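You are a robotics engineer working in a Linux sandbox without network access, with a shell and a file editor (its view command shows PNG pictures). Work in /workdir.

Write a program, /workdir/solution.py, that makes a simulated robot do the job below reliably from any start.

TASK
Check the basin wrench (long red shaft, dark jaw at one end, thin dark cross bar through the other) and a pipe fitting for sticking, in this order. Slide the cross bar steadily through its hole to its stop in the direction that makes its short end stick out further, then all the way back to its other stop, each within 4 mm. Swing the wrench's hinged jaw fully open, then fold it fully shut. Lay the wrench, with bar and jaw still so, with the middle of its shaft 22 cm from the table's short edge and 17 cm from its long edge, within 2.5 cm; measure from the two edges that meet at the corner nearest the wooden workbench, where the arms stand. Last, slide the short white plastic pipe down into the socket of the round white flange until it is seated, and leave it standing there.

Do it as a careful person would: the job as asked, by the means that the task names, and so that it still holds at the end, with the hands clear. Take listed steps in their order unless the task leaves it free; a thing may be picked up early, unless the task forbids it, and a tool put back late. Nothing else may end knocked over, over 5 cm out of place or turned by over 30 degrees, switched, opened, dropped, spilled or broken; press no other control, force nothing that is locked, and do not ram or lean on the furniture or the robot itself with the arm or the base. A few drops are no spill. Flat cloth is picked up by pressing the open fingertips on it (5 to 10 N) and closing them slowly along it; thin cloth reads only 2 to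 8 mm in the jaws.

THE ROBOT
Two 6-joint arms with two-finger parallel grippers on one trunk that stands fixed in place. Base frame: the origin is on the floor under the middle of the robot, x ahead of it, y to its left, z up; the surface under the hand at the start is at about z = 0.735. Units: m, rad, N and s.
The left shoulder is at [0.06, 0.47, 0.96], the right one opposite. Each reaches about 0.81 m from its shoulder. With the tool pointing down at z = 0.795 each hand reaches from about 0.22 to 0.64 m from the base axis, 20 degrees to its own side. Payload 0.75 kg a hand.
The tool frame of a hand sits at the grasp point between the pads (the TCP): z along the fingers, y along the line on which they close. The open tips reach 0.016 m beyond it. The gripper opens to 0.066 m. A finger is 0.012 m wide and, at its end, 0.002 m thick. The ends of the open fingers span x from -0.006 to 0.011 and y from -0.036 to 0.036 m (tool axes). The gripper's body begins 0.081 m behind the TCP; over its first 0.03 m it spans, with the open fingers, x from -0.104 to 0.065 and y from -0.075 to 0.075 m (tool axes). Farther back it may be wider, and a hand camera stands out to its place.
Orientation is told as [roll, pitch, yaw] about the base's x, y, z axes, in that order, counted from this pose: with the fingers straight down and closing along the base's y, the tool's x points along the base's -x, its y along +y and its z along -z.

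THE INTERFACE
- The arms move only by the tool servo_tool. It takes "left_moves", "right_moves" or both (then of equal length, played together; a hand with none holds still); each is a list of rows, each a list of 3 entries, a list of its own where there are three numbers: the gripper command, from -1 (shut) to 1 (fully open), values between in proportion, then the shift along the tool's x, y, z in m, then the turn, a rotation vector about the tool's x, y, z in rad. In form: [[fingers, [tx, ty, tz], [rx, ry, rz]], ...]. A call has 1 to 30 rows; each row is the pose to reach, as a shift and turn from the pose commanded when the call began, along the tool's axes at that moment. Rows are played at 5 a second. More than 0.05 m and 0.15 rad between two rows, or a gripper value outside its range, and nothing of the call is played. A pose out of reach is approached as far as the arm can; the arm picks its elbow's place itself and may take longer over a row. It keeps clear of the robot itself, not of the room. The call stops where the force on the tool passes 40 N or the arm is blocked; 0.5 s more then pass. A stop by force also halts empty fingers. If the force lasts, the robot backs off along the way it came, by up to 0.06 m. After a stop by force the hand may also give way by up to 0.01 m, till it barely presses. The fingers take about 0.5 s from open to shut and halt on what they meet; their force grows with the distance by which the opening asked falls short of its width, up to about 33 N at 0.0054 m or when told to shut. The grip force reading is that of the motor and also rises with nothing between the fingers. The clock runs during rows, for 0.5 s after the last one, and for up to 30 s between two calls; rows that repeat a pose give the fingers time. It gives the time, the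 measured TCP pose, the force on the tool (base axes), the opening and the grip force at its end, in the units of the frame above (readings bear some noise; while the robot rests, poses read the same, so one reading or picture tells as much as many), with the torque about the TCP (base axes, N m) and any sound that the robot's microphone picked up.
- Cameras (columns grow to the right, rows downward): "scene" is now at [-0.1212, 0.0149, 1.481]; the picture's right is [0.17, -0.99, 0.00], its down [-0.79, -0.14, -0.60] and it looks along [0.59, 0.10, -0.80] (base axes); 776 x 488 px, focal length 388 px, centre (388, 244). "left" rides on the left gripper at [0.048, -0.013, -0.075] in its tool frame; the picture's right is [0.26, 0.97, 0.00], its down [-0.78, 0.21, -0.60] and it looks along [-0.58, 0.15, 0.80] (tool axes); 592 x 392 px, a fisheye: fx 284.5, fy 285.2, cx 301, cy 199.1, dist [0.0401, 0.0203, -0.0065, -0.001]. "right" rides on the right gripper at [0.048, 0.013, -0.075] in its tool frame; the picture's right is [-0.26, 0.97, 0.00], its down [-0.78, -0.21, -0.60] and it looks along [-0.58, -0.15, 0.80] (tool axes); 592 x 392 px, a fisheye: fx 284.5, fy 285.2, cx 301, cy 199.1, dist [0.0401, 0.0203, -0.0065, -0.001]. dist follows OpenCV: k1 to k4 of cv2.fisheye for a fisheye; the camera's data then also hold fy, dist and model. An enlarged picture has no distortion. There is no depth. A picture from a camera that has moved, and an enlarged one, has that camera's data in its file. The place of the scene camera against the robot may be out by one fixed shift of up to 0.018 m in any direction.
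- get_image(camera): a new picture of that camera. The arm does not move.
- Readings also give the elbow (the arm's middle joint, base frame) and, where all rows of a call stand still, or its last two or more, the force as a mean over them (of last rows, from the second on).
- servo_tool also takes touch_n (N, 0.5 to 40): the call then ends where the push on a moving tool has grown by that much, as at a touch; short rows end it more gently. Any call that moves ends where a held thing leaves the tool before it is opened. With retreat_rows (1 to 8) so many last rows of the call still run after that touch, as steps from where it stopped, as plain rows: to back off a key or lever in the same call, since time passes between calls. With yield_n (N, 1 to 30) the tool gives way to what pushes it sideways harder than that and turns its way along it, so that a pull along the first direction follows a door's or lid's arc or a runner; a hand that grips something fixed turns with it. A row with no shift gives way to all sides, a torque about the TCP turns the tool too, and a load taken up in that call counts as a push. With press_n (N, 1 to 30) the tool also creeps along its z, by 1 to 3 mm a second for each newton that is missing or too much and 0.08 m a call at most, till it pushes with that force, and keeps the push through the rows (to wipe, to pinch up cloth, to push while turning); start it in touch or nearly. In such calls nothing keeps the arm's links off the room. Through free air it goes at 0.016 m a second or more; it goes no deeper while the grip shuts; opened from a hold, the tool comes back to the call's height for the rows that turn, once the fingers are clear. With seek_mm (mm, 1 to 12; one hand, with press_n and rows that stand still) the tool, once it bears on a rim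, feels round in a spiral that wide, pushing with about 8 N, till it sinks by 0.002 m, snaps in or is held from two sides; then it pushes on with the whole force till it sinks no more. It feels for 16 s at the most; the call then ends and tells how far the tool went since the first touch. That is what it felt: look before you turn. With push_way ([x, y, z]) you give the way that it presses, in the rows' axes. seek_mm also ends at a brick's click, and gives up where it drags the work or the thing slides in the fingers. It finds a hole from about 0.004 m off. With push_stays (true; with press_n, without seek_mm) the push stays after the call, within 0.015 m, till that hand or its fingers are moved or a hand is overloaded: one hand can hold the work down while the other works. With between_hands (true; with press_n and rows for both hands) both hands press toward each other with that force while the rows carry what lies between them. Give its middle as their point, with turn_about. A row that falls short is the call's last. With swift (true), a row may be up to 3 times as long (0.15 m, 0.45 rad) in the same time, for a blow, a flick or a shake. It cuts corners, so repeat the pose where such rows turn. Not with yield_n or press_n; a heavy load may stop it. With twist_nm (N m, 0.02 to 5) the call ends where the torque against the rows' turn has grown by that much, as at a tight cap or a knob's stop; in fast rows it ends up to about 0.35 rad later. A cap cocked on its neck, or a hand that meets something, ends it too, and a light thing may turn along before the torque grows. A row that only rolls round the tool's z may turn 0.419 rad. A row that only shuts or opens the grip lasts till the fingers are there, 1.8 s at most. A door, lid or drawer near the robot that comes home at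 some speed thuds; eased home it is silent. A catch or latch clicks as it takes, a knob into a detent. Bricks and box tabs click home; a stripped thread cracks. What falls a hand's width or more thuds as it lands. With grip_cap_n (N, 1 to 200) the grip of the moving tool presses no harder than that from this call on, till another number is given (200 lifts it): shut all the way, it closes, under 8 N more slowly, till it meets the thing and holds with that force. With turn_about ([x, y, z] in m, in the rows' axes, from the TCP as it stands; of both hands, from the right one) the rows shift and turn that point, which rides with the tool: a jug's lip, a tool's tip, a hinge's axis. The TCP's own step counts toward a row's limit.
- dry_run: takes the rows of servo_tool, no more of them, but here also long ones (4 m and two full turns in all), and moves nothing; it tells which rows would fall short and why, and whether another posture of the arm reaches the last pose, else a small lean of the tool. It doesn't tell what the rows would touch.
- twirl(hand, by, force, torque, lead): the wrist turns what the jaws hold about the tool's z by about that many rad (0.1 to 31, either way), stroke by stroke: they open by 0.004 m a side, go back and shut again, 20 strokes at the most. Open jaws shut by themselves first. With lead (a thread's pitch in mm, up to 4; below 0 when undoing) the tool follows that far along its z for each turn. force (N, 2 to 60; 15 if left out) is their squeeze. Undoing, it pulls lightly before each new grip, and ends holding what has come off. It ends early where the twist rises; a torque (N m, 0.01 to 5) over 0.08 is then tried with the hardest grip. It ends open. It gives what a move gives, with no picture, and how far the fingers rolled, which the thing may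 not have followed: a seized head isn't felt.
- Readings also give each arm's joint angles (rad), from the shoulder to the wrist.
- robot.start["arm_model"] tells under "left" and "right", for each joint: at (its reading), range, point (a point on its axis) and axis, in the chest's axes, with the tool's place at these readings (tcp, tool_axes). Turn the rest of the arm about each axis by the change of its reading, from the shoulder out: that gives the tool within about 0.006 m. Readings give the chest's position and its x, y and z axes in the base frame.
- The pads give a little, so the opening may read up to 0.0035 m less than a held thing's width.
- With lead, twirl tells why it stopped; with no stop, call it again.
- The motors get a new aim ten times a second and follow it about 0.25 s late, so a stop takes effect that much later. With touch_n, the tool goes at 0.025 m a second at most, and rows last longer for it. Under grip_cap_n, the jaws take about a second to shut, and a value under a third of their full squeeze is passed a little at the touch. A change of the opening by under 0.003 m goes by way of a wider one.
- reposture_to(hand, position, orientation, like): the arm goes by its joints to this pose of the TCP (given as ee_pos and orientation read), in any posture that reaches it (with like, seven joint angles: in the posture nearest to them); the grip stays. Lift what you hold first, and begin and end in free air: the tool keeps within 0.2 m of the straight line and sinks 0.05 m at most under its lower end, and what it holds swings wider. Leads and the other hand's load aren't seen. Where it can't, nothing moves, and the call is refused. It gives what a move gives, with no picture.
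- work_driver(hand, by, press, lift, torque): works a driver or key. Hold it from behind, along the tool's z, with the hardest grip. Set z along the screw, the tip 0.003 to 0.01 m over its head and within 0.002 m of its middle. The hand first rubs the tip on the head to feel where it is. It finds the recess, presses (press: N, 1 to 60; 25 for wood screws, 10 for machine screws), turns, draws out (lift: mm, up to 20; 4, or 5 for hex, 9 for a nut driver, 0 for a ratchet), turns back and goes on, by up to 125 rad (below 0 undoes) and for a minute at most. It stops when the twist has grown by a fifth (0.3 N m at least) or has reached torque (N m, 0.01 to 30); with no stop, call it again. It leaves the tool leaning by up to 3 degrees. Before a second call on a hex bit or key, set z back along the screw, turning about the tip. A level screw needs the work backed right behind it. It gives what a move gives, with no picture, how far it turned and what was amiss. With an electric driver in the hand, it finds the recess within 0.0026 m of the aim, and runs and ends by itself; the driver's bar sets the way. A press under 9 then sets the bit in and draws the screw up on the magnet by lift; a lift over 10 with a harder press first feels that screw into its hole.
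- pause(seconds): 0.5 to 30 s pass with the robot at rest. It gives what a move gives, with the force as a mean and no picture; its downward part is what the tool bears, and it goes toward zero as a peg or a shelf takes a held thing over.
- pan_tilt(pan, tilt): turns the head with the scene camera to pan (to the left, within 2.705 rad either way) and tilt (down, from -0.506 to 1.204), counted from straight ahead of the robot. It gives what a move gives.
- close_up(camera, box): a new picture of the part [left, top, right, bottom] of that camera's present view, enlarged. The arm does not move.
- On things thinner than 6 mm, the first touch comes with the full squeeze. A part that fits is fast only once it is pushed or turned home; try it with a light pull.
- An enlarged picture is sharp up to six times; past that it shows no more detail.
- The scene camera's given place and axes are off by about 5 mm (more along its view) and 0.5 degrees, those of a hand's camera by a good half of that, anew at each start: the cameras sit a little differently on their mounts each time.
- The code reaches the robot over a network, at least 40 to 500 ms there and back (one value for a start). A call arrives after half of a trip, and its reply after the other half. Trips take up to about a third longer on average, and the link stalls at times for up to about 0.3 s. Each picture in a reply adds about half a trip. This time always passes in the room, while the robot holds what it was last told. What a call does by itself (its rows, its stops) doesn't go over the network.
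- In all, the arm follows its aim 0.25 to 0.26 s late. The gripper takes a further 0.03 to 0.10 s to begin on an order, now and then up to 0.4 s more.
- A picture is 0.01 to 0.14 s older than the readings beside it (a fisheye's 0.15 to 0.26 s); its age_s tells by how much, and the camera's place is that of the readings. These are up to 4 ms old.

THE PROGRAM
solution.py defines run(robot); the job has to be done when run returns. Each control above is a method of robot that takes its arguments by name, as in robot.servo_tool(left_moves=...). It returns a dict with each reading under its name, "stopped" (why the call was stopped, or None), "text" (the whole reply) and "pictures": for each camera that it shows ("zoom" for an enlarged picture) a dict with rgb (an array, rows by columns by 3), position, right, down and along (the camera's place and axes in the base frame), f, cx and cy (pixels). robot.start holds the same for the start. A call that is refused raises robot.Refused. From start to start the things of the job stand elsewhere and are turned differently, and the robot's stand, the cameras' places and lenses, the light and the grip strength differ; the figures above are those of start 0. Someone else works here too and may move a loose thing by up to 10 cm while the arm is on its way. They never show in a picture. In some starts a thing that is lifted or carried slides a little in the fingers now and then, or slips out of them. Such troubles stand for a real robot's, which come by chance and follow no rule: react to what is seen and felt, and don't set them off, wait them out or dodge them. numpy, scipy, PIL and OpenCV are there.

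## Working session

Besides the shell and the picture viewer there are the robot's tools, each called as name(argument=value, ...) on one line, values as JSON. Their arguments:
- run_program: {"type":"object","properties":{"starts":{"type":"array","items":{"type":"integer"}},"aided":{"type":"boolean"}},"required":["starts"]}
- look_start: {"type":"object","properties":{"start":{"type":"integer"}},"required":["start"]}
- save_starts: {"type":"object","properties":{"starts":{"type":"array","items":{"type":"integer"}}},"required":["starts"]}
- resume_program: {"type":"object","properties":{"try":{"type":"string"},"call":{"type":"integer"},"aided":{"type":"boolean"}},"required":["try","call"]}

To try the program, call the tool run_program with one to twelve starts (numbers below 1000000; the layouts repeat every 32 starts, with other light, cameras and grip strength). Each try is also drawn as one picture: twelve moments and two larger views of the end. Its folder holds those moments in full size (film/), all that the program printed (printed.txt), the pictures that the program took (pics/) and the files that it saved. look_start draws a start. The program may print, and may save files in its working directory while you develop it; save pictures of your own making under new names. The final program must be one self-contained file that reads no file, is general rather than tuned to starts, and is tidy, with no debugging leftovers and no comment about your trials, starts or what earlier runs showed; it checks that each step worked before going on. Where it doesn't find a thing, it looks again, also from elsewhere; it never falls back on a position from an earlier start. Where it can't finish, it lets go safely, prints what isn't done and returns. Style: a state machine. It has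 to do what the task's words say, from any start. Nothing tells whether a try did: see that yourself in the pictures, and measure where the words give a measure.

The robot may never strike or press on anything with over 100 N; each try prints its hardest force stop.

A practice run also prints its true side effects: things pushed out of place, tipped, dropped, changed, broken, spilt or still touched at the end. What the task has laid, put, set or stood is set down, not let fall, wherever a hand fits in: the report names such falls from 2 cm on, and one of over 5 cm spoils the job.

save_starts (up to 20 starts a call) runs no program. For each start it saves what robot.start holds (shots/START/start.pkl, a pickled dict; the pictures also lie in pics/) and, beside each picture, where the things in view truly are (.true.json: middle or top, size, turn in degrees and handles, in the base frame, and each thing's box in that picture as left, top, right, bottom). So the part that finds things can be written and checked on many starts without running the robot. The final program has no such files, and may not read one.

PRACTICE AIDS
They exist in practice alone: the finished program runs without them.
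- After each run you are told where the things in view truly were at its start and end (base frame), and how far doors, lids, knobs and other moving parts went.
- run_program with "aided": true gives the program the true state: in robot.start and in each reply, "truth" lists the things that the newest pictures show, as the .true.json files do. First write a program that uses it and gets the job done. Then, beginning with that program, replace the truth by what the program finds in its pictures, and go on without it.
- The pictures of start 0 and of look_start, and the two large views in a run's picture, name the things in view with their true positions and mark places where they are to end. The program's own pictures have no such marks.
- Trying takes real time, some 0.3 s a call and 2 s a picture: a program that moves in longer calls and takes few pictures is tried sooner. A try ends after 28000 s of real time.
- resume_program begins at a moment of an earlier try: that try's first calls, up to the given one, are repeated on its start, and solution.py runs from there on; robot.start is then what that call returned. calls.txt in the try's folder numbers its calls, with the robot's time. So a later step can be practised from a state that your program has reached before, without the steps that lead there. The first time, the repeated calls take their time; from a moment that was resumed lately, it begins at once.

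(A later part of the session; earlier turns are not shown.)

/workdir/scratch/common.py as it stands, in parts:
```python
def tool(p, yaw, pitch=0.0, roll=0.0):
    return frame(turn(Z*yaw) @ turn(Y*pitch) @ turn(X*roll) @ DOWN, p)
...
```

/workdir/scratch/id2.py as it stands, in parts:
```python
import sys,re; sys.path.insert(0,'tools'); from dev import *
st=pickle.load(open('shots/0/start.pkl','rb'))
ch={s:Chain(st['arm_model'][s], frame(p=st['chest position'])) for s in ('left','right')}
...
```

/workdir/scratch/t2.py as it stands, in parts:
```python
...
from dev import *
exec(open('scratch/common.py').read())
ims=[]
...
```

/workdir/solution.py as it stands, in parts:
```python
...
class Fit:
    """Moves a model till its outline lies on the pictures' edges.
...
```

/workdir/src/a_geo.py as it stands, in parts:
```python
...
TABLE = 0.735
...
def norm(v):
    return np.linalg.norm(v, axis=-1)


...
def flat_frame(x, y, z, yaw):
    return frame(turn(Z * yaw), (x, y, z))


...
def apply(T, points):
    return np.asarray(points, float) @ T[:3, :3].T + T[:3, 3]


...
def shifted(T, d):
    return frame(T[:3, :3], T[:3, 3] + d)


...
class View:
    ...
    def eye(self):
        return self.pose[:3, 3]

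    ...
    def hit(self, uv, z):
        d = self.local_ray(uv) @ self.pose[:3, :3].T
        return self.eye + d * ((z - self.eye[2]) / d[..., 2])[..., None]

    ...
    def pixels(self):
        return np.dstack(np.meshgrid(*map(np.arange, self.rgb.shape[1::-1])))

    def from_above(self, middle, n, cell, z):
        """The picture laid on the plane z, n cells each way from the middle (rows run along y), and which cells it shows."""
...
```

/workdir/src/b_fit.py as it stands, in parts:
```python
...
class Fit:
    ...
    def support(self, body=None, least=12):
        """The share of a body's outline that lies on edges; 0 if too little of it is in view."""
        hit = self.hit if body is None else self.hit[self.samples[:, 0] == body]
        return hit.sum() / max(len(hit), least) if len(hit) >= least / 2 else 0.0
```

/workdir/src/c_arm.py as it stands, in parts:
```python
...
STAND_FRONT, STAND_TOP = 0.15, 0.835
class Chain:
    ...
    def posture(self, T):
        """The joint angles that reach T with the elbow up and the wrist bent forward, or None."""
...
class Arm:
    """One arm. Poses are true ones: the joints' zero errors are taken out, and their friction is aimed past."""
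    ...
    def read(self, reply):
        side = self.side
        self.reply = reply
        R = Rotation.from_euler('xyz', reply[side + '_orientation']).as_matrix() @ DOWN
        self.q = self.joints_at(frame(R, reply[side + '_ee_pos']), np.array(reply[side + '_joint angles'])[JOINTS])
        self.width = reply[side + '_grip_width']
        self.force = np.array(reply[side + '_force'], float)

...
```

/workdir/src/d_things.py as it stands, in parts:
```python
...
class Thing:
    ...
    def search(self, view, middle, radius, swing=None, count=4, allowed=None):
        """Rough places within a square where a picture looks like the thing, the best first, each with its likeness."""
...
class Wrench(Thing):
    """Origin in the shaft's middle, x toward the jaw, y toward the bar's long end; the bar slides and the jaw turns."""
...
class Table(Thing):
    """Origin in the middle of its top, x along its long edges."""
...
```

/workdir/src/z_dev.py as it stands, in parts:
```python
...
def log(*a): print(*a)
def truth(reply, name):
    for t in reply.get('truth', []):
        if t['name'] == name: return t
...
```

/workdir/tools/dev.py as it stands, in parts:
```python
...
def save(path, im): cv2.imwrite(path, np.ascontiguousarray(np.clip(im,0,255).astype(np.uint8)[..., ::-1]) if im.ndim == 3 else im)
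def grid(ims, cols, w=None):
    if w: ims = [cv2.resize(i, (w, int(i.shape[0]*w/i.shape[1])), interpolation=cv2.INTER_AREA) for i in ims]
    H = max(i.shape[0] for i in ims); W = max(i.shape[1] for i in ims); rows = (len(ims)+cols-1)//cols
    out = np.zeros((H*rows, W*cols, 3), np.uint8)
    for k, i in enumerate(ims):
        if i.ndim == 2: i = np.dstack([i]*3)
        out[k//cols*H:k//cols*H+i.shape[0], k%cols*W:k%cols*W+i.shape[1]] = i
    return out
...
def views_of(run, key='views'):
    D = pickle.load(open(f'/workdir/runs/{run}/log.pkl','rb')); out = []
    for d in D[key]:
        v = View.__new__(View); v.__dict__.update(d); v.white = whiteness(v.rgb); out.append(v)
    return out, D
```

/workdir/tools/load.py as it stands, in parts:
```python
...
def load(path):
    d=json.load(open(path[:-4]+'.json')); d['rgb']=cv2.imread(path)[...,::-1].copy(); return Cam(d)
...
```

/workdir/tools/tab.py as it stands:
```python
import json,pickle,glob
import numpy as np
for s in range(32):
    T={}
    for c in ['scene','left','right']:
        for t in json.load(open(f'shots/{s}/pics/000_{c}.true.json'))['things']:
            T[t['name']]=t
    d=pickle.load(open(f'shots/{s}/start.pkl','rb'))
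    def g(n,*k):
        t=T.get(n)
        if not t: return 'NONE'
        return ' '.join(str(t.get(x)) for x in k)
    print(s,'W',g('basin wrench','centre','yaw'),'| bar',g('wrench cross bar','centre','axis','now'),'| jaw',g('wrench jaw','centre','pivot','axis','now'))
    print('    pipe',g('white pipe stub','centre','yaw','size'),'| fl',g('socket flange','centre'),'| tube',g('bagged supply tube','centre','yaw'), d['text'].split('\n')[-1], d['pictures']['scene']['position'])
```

View /workdir/start0/pics/000_scene.png

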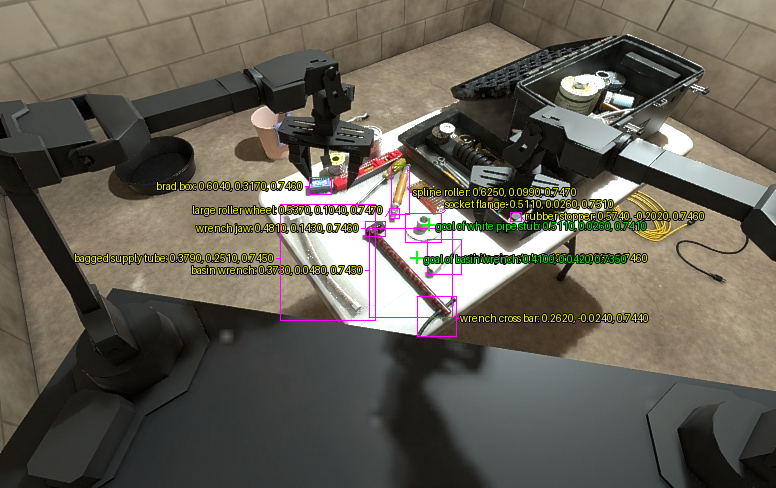

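```bash
cd /workdir && python3 tools/tab.py | tail -14 && cat > scratch/v7.py <<'E'
import sys; sys.path.insert(0,'tools')
from dev import *
ims=[]
for r in ('018_start33','018_start37','018_start60','018_start50'):
    S,D=views_of(r,'views_scene')
    ims.append(S[0].from_above((0.45,0.0),230,0.002,0.735)[0][::-1, :].transpose(1,0,2)[::-1])
    ims.append(S[2].rgb)
save('scratch/a.png', grid([cv2.resize(i,(int(i.shape[1]*460/i.shape[0]),460)) for i in ims],2,None)[:, :])
im=cv2.imread('scratch/a.png'); print(im.shape)
E
python3 scratch/v7.py; cat scratch/s2.py
```

```text
25 W [0.377, 0.127, 0.745] 46.0 | bar [0.267, 0.055, 0.744] [0.72, -0.69, 0.0] 0.008 | jaw [0.486, 0.222, 0.746] [0.472, 0.231, 0.745] [0.0, 0.0, 1.0] 0.2
    pipe [0.403, -0.055, 0.746] 77.0 [0.11, 0.021, 0.021] | fl [0.511, 0.026, 0.751] | tube [0.379, 0.251, 0.745] 43.0 head pan, tilt: [0.471, 0.864] [-0.1255  0.0415  1.4865]
26 W [0.381, 0.068, 0.745] 46.0 | bar [0.27, -0.003, 0.744] [0.72, -0.69, 0.0] 0.008 | jaw [0.489, 0.164, 0.746] [0.476, 0.173, 0.745] [0.0, 0.0, 1.0] 0.2
    pipe [0.4, -0.071, 0.746] -3.0 [0.11, 0.021, 0.021] | fl [0.481, 0.016, 0.751] | tube [0.379, 0.251, 0.745] 43.0 head pan, tilt: [0.202, 1.016] [-0.1286  0.0161  1.4734]
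27 W [0.416, 0.094, 0.745] 46.0 | bar [0.305, 0.022, 0.744] [0.72, -0.69, 0.0] 0.008 | jaw [0.524, 0.189, 0.746] [0.511, 0.198, 0.745] [0.0, 0.0, 1.0] 0.2
    pipe [0.422, -0.142, 0.746] 41.0 [0.11, 0.021, 0.021] | fl [0.489, -0.041, 0.751] | tube [0.379, 0.251, 0.745] 43.0 head pan, tilt: [-0.075, 0.96] [-0.1228 -0.0064  1.4779]
28 W [0.427, 0.442, 0.745] 1.0 | bar [0.298, 0.47, 0.744] [0.02, -1.0, 0.0] 0.008 | jaw [0.571, 0.433, 0.746] [0.568, 0.448, 0.745] [-0.01, 0.0, 1.0] 0.2
    pipe [0.297, 0.299, 0.746] -49.0 [0.11, 0.021, 0.021] | fl [0.461, 0.283, 0.751] | tube NONE head pan, tilt: [-0.024, 0.986] [-0.1246 -0.002   1.4758]
29 W [0.362, 0.103, 0.745] 46.0 | bar [0.251, 0.031, 0.744] [0.72, -0.69, 0.0] 0.008 | jaw [0.47, 0.198, 0.746] [0.457, 0.207, 0.745] [0.0, 0.0, 1.0] 0.2
    pipe [0.355, -0.075, 0.746] 178.0 [0.11, 0.021, 0.021] | fl [0.462, 0.016, 0.751] | tube [0.379, 0.251, 0.745] 43.0 head pan, tilt: [0.093, 0.984] [-0.1248  0.0077  1.4759]
30 W [0.355, 0.104, 0.745] 46.0 | bar [0.245, 0.032, 0.744] [0.72, -0.69, 0.0] 0.008 | jaw [0.464, 0.199, 0.746] [0.45, 0.208, 0.745] [0.0, 0.0, 1.0] 0.2
    pipe [0.382, -0.068, 0.746] 14.0 [0.11, 0.021, 0.021] | fl [0.476, 0.062, 0.751] | tube [0.344, 0.286, 0.745] 43.0 head pan, tilt: [0.391, 0.941] [-0.1276  0.0328  1.4796]
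31 W [0.395, 0.129, 0.745] 46.0 | bar [0.284, 0.058, 0.744] [0.72, -0.69, 0.0] 0.008 | jaw [0.503, 0.224, 0.746] [0.49, 0.233, 0.745] [0.0, 0.0, 1.0] 0.2
    pipe [0.494, -0.069, 0.746] -35.0 [0.11, 0.021, 0.021] | fl [0.511, 0.026, 0.751] | tube [0.379, 0.251, 0.745] 43.0 head pan, tilt: [0.302, 0.942] [-0.1251  0.0255  1.4795]
(1840, 1462, 3)
import sys; sys.path.insert(0,'tools'); from dev import *
def sides(f):
    S=f.samples; e=np.abs(S[:,1])>0.0549
    return [round(float(f.hit[m].mean()),2) if m.sum()>2 else None for m in (~e&(S[:,2]>0),~e&(S[:,2]<0),e&(S[:,1]>0),e&(S[:,1]<0))]
for s in (33,37,60,50,54,42):
    V,D=views_of(f'018_start{s}','views_scene'); print('start',s)
    for v in V: v.blind=v.hit(v.pixels(),STAND_TOP)[...,0]<STAND_FRONT+0.02
    for th,name in ((Pipe(),'white pipe stub'),(Flange(),'socket flange')):
        tr=truth({'truth':D['truth']},name); t=time.time(); res=[]
        for v,y in zip(V[1:4],(-0.3,0,0.3)):
            for k,(l,x) in enumerate(th.search(v,np.array([0.43,y]),0.25,count=5)):
                f=th.fit([v],x); res.append((l*f.support(),f,y,k,l))
        res.sort(key=lambda r:-r[0]); good=lambda f: norm(f.x[:2]-tr['centre'][:2])<0.06
        fmt=lambda r:(((r[1].x[:2]-tr['centre'][:2])*1000).round().tolist(),round(float(np.degrees(r[1].x[3])-tr['yaw'])%180,1),round(float(r[1].support()),2),round(float(r[4]),2),r[3],sides(r[1]) if 'pipe' in name else '')
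        print(' ',name[:6],'GOOD',[fmt(r) for r in res if good(r[1])][:2],'\n         BAD',[fmt(r) for r in res if not good(r[1])][:2])
```

View /workdir/scratch/a.png

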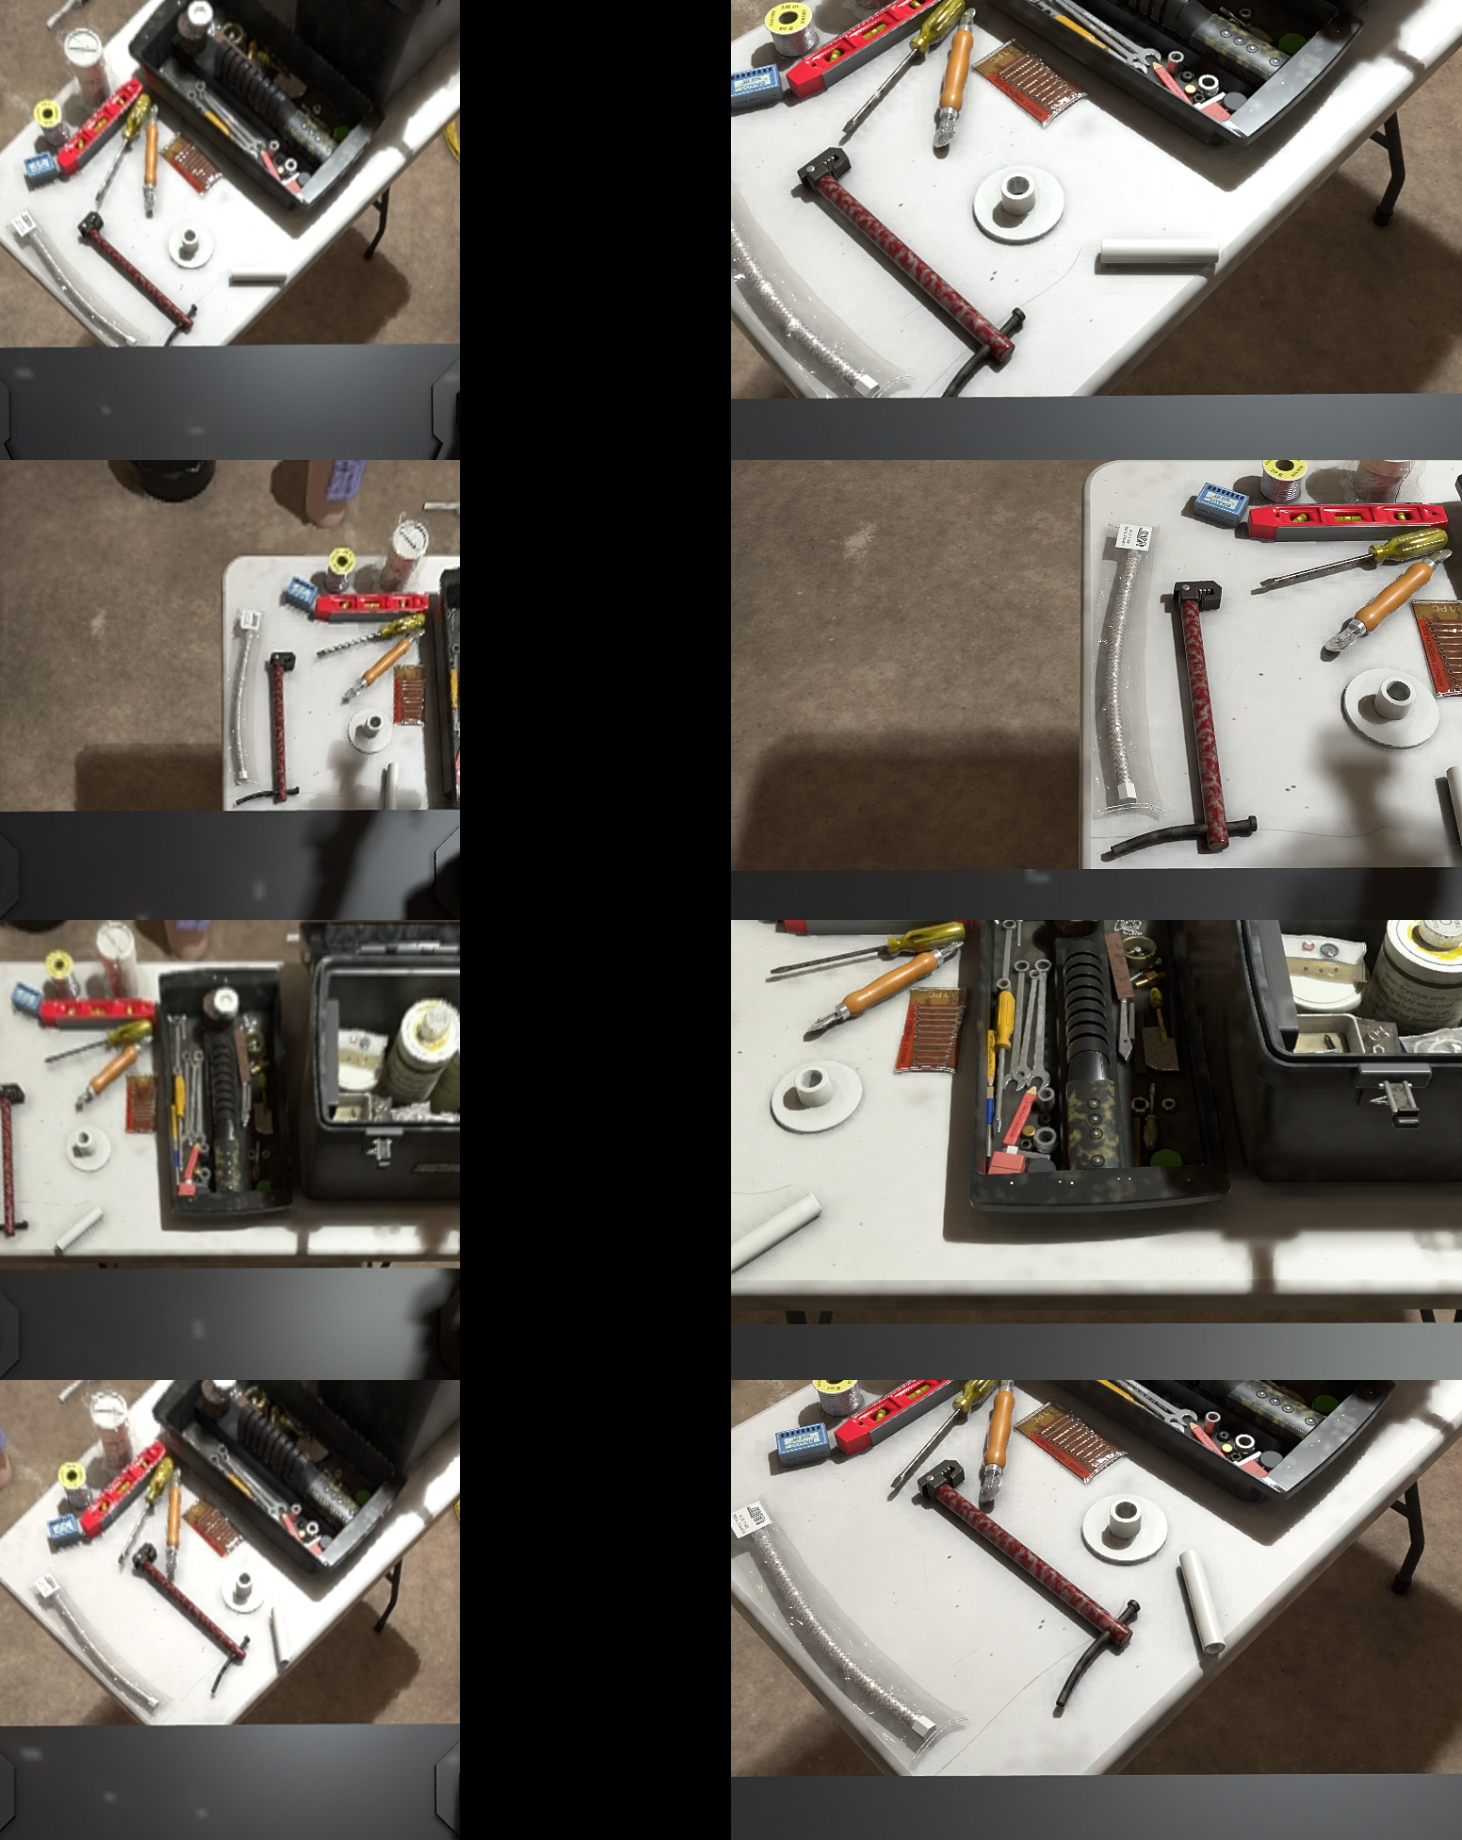

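```bash
cd /workdir && cat runs/016_start25/printed.txt | cut -c1-220; ls runs/016_start25/pics | tr '\n' ' '; python3 - <<'E'
import sys; sys.path.insert(0,'tools')
from dev import *
T={}
for s in (0,28,5,13):
    for c in ['scene','left','right']:
        for t in json.load(open(f'shots/{s}/pics/000_{c}.true.json'))['things']:
            if 'foot_top_z' in t and t['name'] not in T: T[t['name']]=(s,t['centre'],t['size'],t['foot_top_z'])
for k,v in T.items():
    if v[3][1]>0.755 or v[2][0]>0.1: print(k,v)
f=sorted(glob.glob('runs/016_start25/pics/*.png'))[-7:]
print(f)
save('scratch/a.png', grid([cv2.imread(p)[...,::-1] for p in f[:6]],3,500))
E
```

```text
calibrated right 762 True [-0.   -0.02 -0.13  0.6   0.4  -0.31] [  6.7   0.8 -10.2] [-0.12 -0.33  0.01] 0.11
[0.51029243 0.02875164 0.73314526] [ 0.40193782 -0.0536407   0.74415321  1.34817596]
grasp [np.float64(0.011789061361315063), inf] [ 46.  43.  90.  20.  32. 134.]
above [ 0.3991 -0.0648  0.7799] F [0.1 0.4 6.6] w 0.0452  P ([0.403, -0.055, 0.746], 77.0, 0, [0.735, 0.756]) F ([0.511, 0.026, 0.751], 0)
down [ 0.3999 -0.0645  0.7515] F [13.9 12.2 -7.7] w 0.0452  P ([0.403, -0.055, 0.746], 77.0, 0, [0.735, 0.756]) F ([0.511, 0.026, 0.751], 0)
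grip [ 0.3996 -0.0646  0.7517] F [10.  10.3 -2.6] w 0.0194  P ([0.404, -0.055, 0.746], 77.0, 1, [0.735, 0.757]) F ([0.511, 0.026, 0.751], 0)
lifted [ 0.4006 -0.065   0.7894] F [-0.6  0.5 -9.5] w 0.0194  P ([0.405, -0.056, 0.784], 77.0, 1, [0.773, 0.795]) F ([0.511, 0.026, 0.751], 0)
insert 0.08710945022659104 [  40.   55.   79.  126.   35. -142.] -111.24506458430125 47.92875882983793
over [0.5075 0.0208 0.866 ] F [-10.1  -7.5   7.1] w 0.0193  P ([0.511, 0.024, 0.853], 69.0, 90, [0.798, 0.908]) F ([0.511, 0.026, 0.751], 0)
near [0.5075 0.0215 0.8378] F [-11.1  -7.7   7.6] w 0.0193  P ([0.511, 0.025, 0.825], 95.0, 90, [0.77, 0.88]) F ([0.511, 0.026, 0.751], 0)
CALL 33 [-0.1  0.2 -0.5 -3.8 -1.8  1.2]
in 0.026 [0.5075 0.0212 0.8313] F [-10.4  -8.5   7.5] w 0.0193  P ([0.511, 0.024, 0.818], 99.0, 90, [0.763, 0.873]) F ([0.511, 0.025, 0.751], 0)
in 0.021 [0.5069 0.0226 0.8272] F [-7.5 -9.4  5.9] w 0.0193  P ([0.511, 0.026, 0.814], 23.0, 90, [0.759, 0.869]) F ([0.511, 0.025, 0.751], 0)
in 0.012 [0.5062 0.0225 0.8178] F [-10.9  -8.4   8.1] w 0.0193  P ([0.51, 0.025, 0.805], -109.0, 90, [0.75, 0.86]) F ([0.51, 0.026, 0.751], 0)
in 0.0 [0.5083 0.0232 0.8091] F [-5.  -5.1  7. ] w 0.0193  P ([0.512, 0.026, 0.796], 60.0, 90, [0.741, 0.851]) F ([0.512, 0.026, 0.751], 0)
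in -0.003 [0.5088 0.0224 0.8092] F [-1.1 -1.4  8.4] w 0.0193  P ([0.513, 0.026, 0.796], 73.0, 91, [0.741, 0.851]) F ([0.513, 0.026, 0.751], 0)
end [ 0.4922 -0.0203  0.8276] F [ 12.4  11.2 -11.5] w 0.0446  P ([0.513, 0.026, 0.796], -17.0, 90, [0.741, 0.851]) F ([0.513, 0.026, 0.751], 0)
[ 1.6 -0.4 -4.2 -5.  -1.3 -5. ]
000_left.json 000_left.png 000_right.json 000_right.png 000_scene.json 000_scene.png 004_zoom.json 004_zoom.png 006_zoom.json 006_zoom.png 009_zoom.json 009_zoom.png 011_zoom.json 011_zoom.png 014_zoom.json 014_zoom.png 016_zoom.json 016_zoom.png 019_zoom.json 019_zoom.png 021_zoom.json 021_zoom.png 028_zoom.json 028_zoom.png 034_zoom.json 034_zoom.png 041_zoom.json 041_zoom.png 043_zoom.json 043_zoom.png 044_zoom.json 044_zoom.png 052_zoom.json 052_zoom.png 056_zoom.json 056_zoom.png basin wrench (0, [0.373, 0.048, 0.745], [0.28, 0.02, 0.022], [0.733, 0.757])
white pipe stub (0, [0.425, -0.033, 0.746], [0.11, 0.021, 0.021], [0.735, 0.756])
socket flange (0, [0.511, 0.026, 0.751], [0.09, 0.09, 0.032], [0.735, 0.767])
bagged supply tube (0, [0.379, 0.251, 0.745], [0.358, 0.058, 0.02], [0.735, 0.755])
rubber eraser block (0, [0.552, -0.177, 0.747], [0.031, 0.03, 0.018], [0.738, 0.756])
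brad box (0, [0.604, 0.317, 0.746], [0.054, 0.036, 0.022], [0.735, 0.757])
spline roller (0, [0.625, 0.099, 0.747], [0.191, 0.023, 0.023], [0.731, 0.763])
midget wrench pouch (5, [0.455, -0.375, 0.738], [0.122, 0.064, 0.006], [0.735, 0.741])
amber screwdriver (5, [0.399, -0.453, 0.751], [0.186, 0.017, 0.02], [0.738, 0.764])
large socket (5, [0.349, -0.501, 0.748], [0.017, 0.017, 0.02], [0.738, 0.758])
solder spool (13, [0.645, 0.325, 0.756], [0.052, 0.052, 0.042], [0.735, 0.777])
torpedo level (13, [0.647, 0.234, 0.747], [0.221, 0.033, 0.024], [0.735, 0.759])
bagged drain plug (13, [0.73, 0.245, 0.775], [0.072, 0.072, 0.081], [0.735, 0.816])
large screwdriver (13, [0.604, 0.193, 0.748], [0.224, 0.023, 0.027], [0.734, 0.763])
['runs/016_start25/pics/028_zoom.png', 'runs/016_start25/pics/034_zoom.png', 'runs/016_start25/pics/041_zoom.png', 'runs/016_start25/pics/043_zoom.png', 'runs/016_start25/pics/044_zoom.png', 'runs/016_start25/pics/052_zoom.png', 'runs/016_start25/pics/056_zoom.png']
```

View /workdir/scratch/a.png

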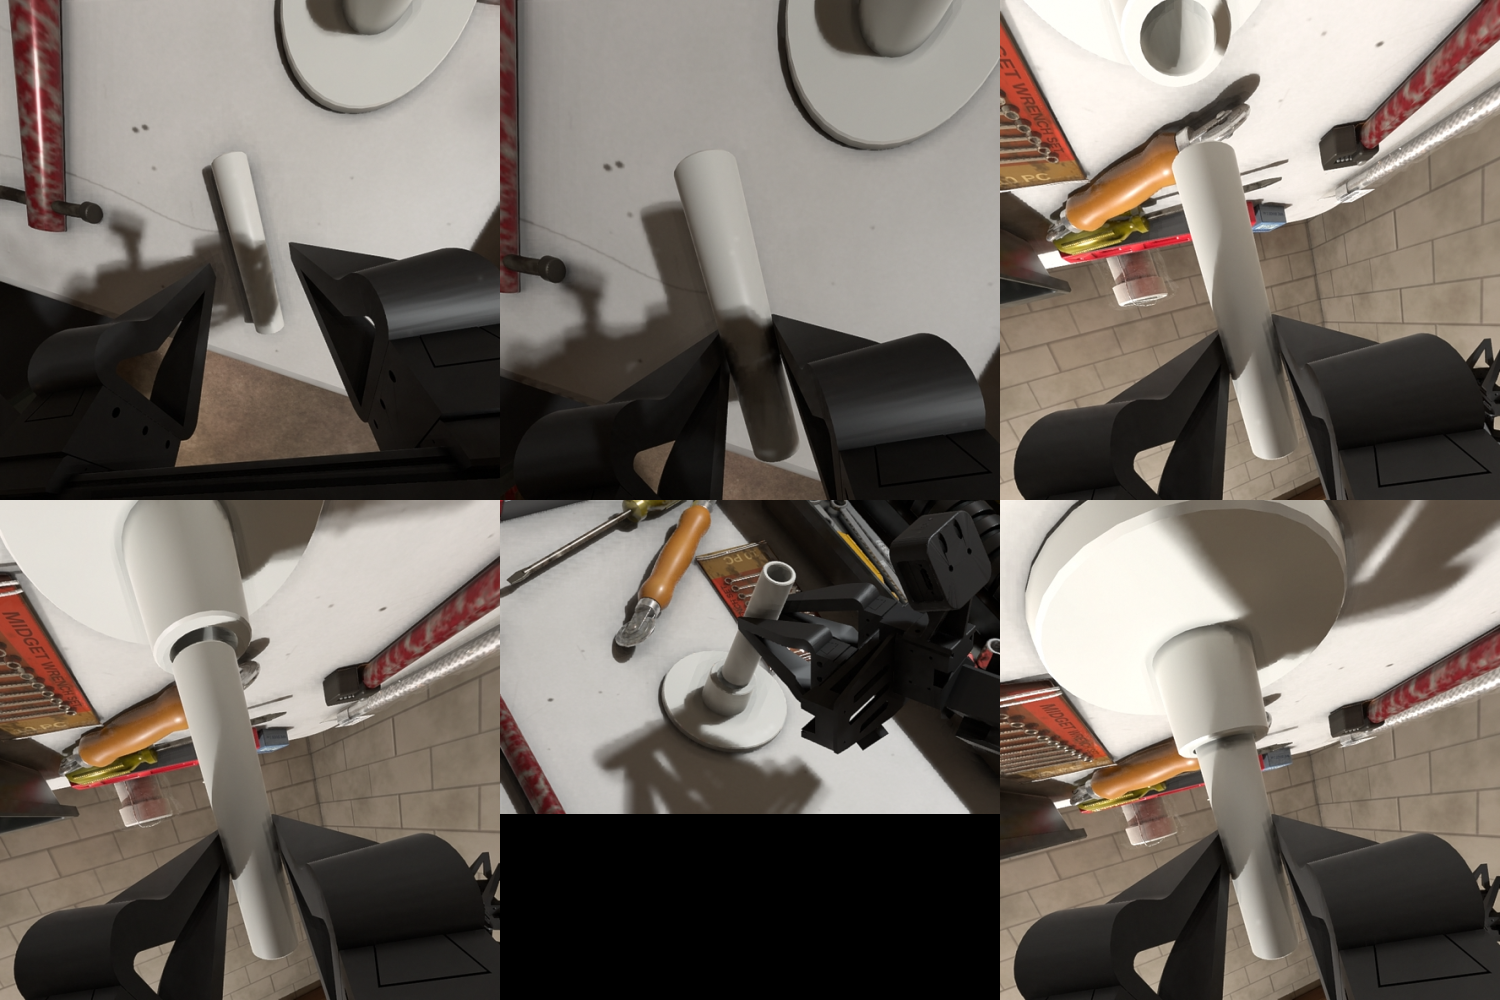

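```bash
cd /workdir && cat > scratch/v8.py <<'E'
import sys; sys.path.insert(0,'tools')
from dev import *
ims=[]
for s in (33,37,60,50,54,42):
    S,D=views_of(f'018_start{s}','views_scene')
    for v in S: v.blind=v.hit(v.pixels(),STAND_TOP)[...,0]<STAND_FRONT+0.02
    w=truth({'truth':D['truth']},'basin wrench'); mid=np.array([0.43,np.clip(w['centre'][1]-0.08,-0.3,0.3)])
    n=150; cell=0.002
    busy=np.zeros((2*n+1,)*2,bool); dark=busy.copy(); pic=np.zeros((2*n+1,2*n+1,3),np.uint8)
    for v in S[1:4]:
        rgb,shown=v.from_above(mid,n,cell,TABLE)
        L=np.log(rgb+6.0).astype(np.float32)-np.log(v.white+6.0).astype(np.float32)
        g=L.mean(2)
        sharp=np.abs(g-cv2.GaussianBlur(g,(0,0),1.5))>0.09
        busy|=shown&(sharp|(np.ptp(L,axis=2)>0.6)|(g<-1.7)); dark|=shown&(g<-1.5); pic[shown]=rgb[shown]
    b=cv2.morphologyEx(busy.astype(np.uint8),cv2.MORPH_CLOSE,np.ones((5,5)))
    k,lab,st,_=cv2.connectedComponentsWithStats(b); b=(st[:,4]>60)[lab]&(lab>0)
    tall=cv2.morphologyEx(cv2.morphologyEx(dark.astype(np.uint8),cv2.MORPH_CLOSE,np.ones((9,9))),cv2.MORPH_OPEN,np.ones((25,25)))>0
    o=pic.copy(); o[b]=o[b]*0.5+np.array([0,0,127]); o[tall]=o[tall]*0.5+np.array([0,127,0])
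    ims.append(cv2.resize(o[::-1].transpose(1,0,2)[::-1],(480,480)))
save('scratch/a.png', grid(ims,3))
E
python3 scratch/v8.py
```

```text
(no output)
```

View /workdir/scratch/a.png

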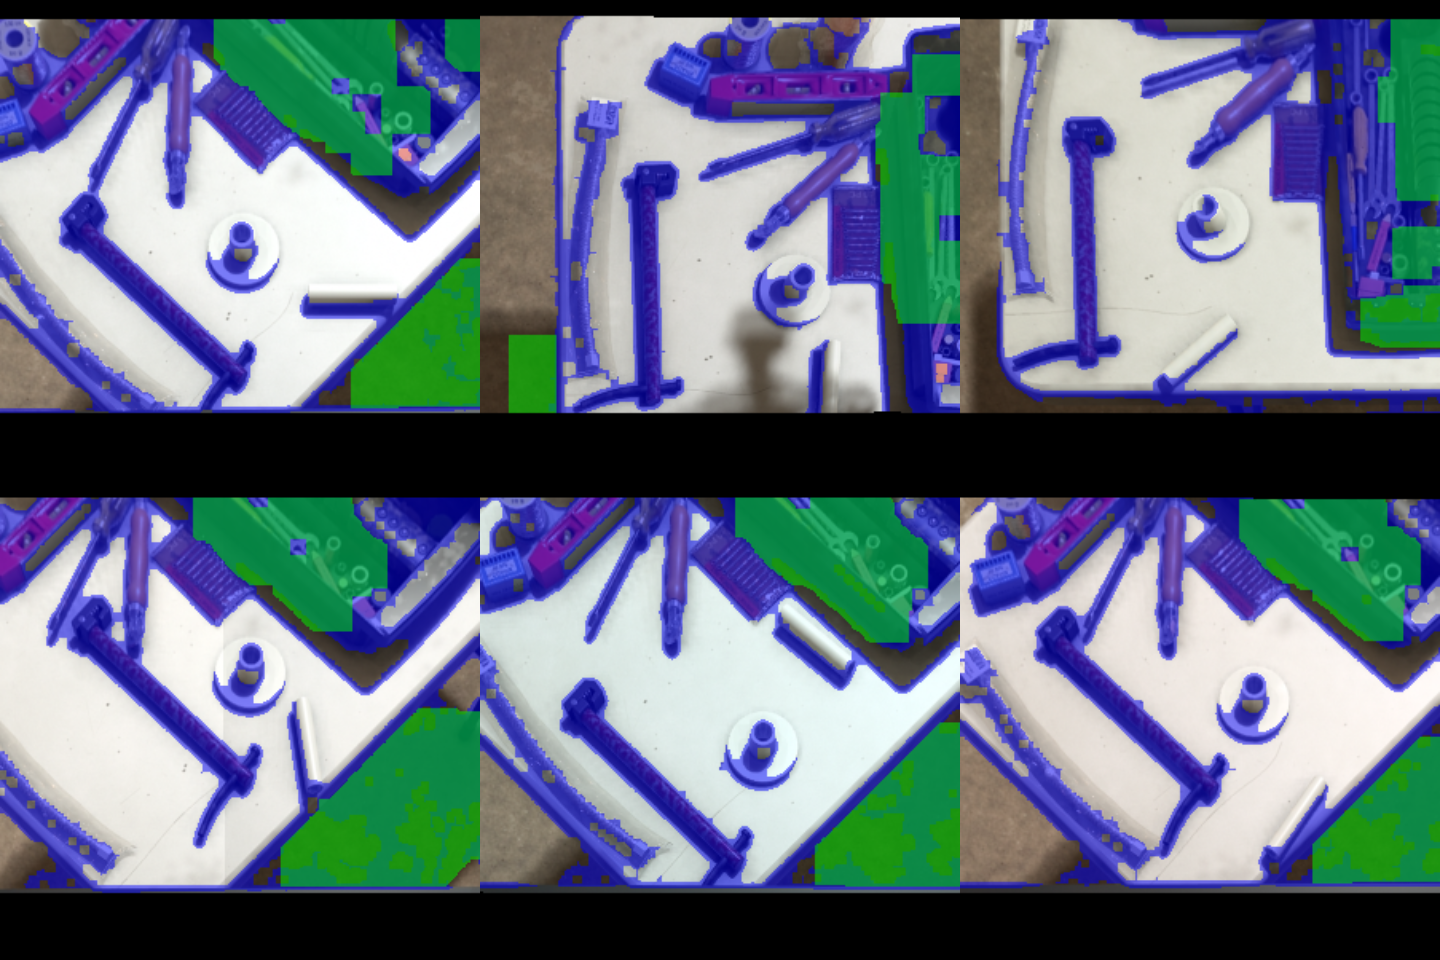

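```bash
cd /workdir && cat > scratch/r1.py <<'E'
import sys; sys.path.insert(0,'tools')
from dev import *
exec(open('scratch/common.py').read())
class R: start=pickle.load(open('shots/0/start.pkl','rb'))
L=Arm(R,'left'); print(np.degrees(L.chain.range).round())
sh=L.chain.points[1]
for z in (0.754,0.81):
  for lean in (0,-0.15,-0.3,-0.5,-0.7):
    print(z,lean,[ (d, None if (q:=L.chain.posture(tool((sh[0]+d,sh[1],z),0,lean))) is None else (round(q[2],2),round(q[4],2))) for d in (0.2,0.3,0.5,0.55,0.58,0.61,0.65,0.7)].__str__().replace('np.float64',''))
G={33:(0.375,0.078),37:(0.32,-0.21),60:(0.42,0.34),50:(0.41,0.042),54:(0.41,0.042),42:(0.41,0.042)}
for s in G:
    S,D=views_of(f'018_start{s}','views_scene')
    for v in S: v.blind=v.hit(v.pixels(),STAND_TOP)[...,0]<STAND_FRONT+0.02
    tw=truth({'truth':D['truth']},'basin wrench'); tf=truth({'truth':D['truth']},'socket flange')
    w=Wrench(); l,x=w.search(S[4],np.array(tw['centre']),0.05)[0]
    x=w.fit([S[4]],x).x
    ray=(x[:3]-S[4].eye)/(x[2]-S[4].eye[2])
    fs=[Fit([S[4]],w.bodies,w.poses,x+np.r_[ray*d,0,0,0],(0.02,0.02,0.02,0.04,0.01,0.1),(0.004,0.002,0.001)) for d in (-0.02,0,0.02)]
    f=max(fs,key=lambda f:f.support()); lift=x[2]-f.x[2]
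    t=Table(); xs=t.search(S[0],np.array([0.6,0]),0.8,allowed=lambda p,y:p[...,0]-0.61*abs(np.cos(y))-0.3*abs(np.sin(y))>-0.1)[0][1]
    xt=t.fit([S[0]],xs).x; ft=Fit([S[0]],t.bodies,t.poses,xt,(0.03,0.03,0.02,0.05),(0.015,0.008,0.004))
    out=[]
    for lf in (0,lift,TABLE-ft.x[2]):
        for v in S: v.pose=shifted(v.told,Z*lf)
        xw=w.fit([S[4]],w.search(S[4],np.array(tw['centre']),0.05)[0][1]).x
        for VV in ([S[0]],S[:4]):
            T=flat_frame(*t.fit(VV,xs).x[:4]); g=min((apply(T,[*(c*(TABLE_HALF-[0.22,0.17])),0]) for c in TABLE_CORNERS),key=lambda p:norm(p[:2]-G[s]))
            out.append((((g-xw[:3])[:2]-(np.array(G[s])-tw['centre'][:2]))*1000).round(1).tolist())
    print(s,'lift',round(lift*1000,1),round((TABLE-ft.x[2])*1000,1),[round(float(q.support()),2) for q in fs],out)
E
python3 scratch/r1.py
```

```text
[[-175.  175.]
 [-104.   70.]
 [   2.  178.]
 [-175.  175.]
 [-105.  126.]
 [-175.  175.]]
0.754 0 [(0.2, ((2.66), (0.28))), (0.3, ((2.3), (0.48))), (0.5, ((1.4), (0.95))), (0.55, ((1.06), (1.12))), (0.58, ((0.78), (1.27))), (0.61, None), (0.65, None), (0.7, None)]
0.754 -0.15 [(0.2, ((2.77), (0.05))), (0.3, ((2.41), (0.26))), (0.5, ((1.56), (0.71))), (0.55, ((1.27), (0.86))), (0.58, ((1.06), (0.97))), (0.61, ((0.78), (1.11))), (0.65, None), (0.7, None)]
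0.754 -0.3 [(0.2, ((2.87), (0.21))), (0.3, ((2.52), (0.03))), (0.5, ((1.71), (0.47))), (0.55, ((1.45), (0.61))), (0.58, ((1.27), (0.7))), (0.61, ((1.05), (0.81))), (0.65, ((0.64), (1.02))), (0.7, None)]
0.754 -0.5 [(0.2, ((2.98), (0.66))), (0.3, ((2.64), (0.33))), (0.5, ((1.87), (0.15))), (0.55, ((1.64), (0.28))), (0.58, ((1.48), (0.36))), (0.61, ((1.3), (0.45))), (0.65, ((1.02), (0.6))), (0.7, ((0.3), (0.97)))]
0.754 -0.7 [(0.2, ((3.04), (1.26))), (0.3, ((2.74), (0.73))), (0.5, ((2.0), (0.19))), (0.55, ((1.78), (0.06))), (0.58, ((1.64), (0.02))), (0.61, ((1.49), (0.11))), (0.65, ((1.25), (0.24))), (0.7, ((0.85), (0.45)))]
0.81 0 [(0.2, ((2.64), (0.56))), (0.3, ((2.29), (0.67))), (0.5, ((1.38), (1.07))), (0.55, ((1.04), (1.23))), (0.58, ((0.76), (1.37))), (0.61, None), (0.65, None), (0.7, None)]
0.81 -0.15 [(0.2, ((2.75), (0.39))), (0.3, ((2.4), (0.48))), (0.5, ((1.55), (0.84))), (0.55, ((1.26), (0.98))), (0.58, ((1.04), (1.08))), (0.61, ((0.76), (1.22))), (0.65, None), (0.7, None)]
0.81 -0.3 [(0.2, ((2.85), (0.19))), (0.3, ((2.51), (0.26))), (0.5, ((1.7), (0.6))), (0.55, ((1.44), (0.73))), (0.58, ((1.26), (0.81))), (0.61, ((1.04), (0.92))), (0.65, ((0.62), (1.13))), (0.7, None)]
0.81 -0.5 [(0.2, ((2.98), (0.14))), (0.3, ((2.64), (0.06))), (0.5, ((1.87), (0.28))), (0.55, ((1.64), (0.4))), (0.58, ((1.48), (0.47))), (0.61, ((1.31), (0.56))), (0.65, ((1.02), (0.7))), (0.7, ((0.31), (1.05)))]
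0.81 -0.7 [(0.2, ((3.1), (0.62))), (0.3, ((2.76), (0.43))), (0.5, ((2.02), (0.04))), (0.55, ((1.8), (0.07))), (0.58, ((1.66), (0.14))), (0.61, ((1.5), (0.22))), (0.65, ((1.26), (0.34))), (0.7, ((0.87), (0.53)))]
33 lift 6.5 4.9 [0.67, 0.67, 0.48] [[5.9, -2.1], [5.0, -2.3], [5.1, -0.7], [3.7, -1.9], [5.3, -0.9], [4.0, -1.9]]
37 lift 10.7 -2.0 [0.6, 0.56, 0.52] [[-3.2, -5.5], [-3.1, -6.0], [0.4, -3.5], [0.6, -4.1], [-5.2, -5.3], [-4.9, -5.9]]
60 lift 13.6 9.5 [0.69, 0.48, 0.5] [[7.6, -0.5], [7.3, -1.6], [2.8, 1.6], [1.2, 1.1], [2.7, 1.9], [1.6, 0.6]]
50 lift -1.5 11.3 [0.6, 0.6, 0.59] [[11.3, -1.0], [10.6, -0.4], [11.8, -1.3], [11.2, -0.5], [5.6, -0.2], [4.0, -1.6]]
54 lift 14.5 11.7 [0.67, 0.53, 0.53] [[10.5, -0.8], [9.4, -0.0], [5.7, -1.1], [3.4, -2.2], [6.0, -1.4], [3.8, -2.5]]
42 lift 17.7 14.9 [0.62, 0.49, 0.46] [[10.1, -5.3], [7.8, -7.4], [5.4, -0.6], [2.8, -1.7], [6.0, -0.9], [3.6, -2.0]]
```

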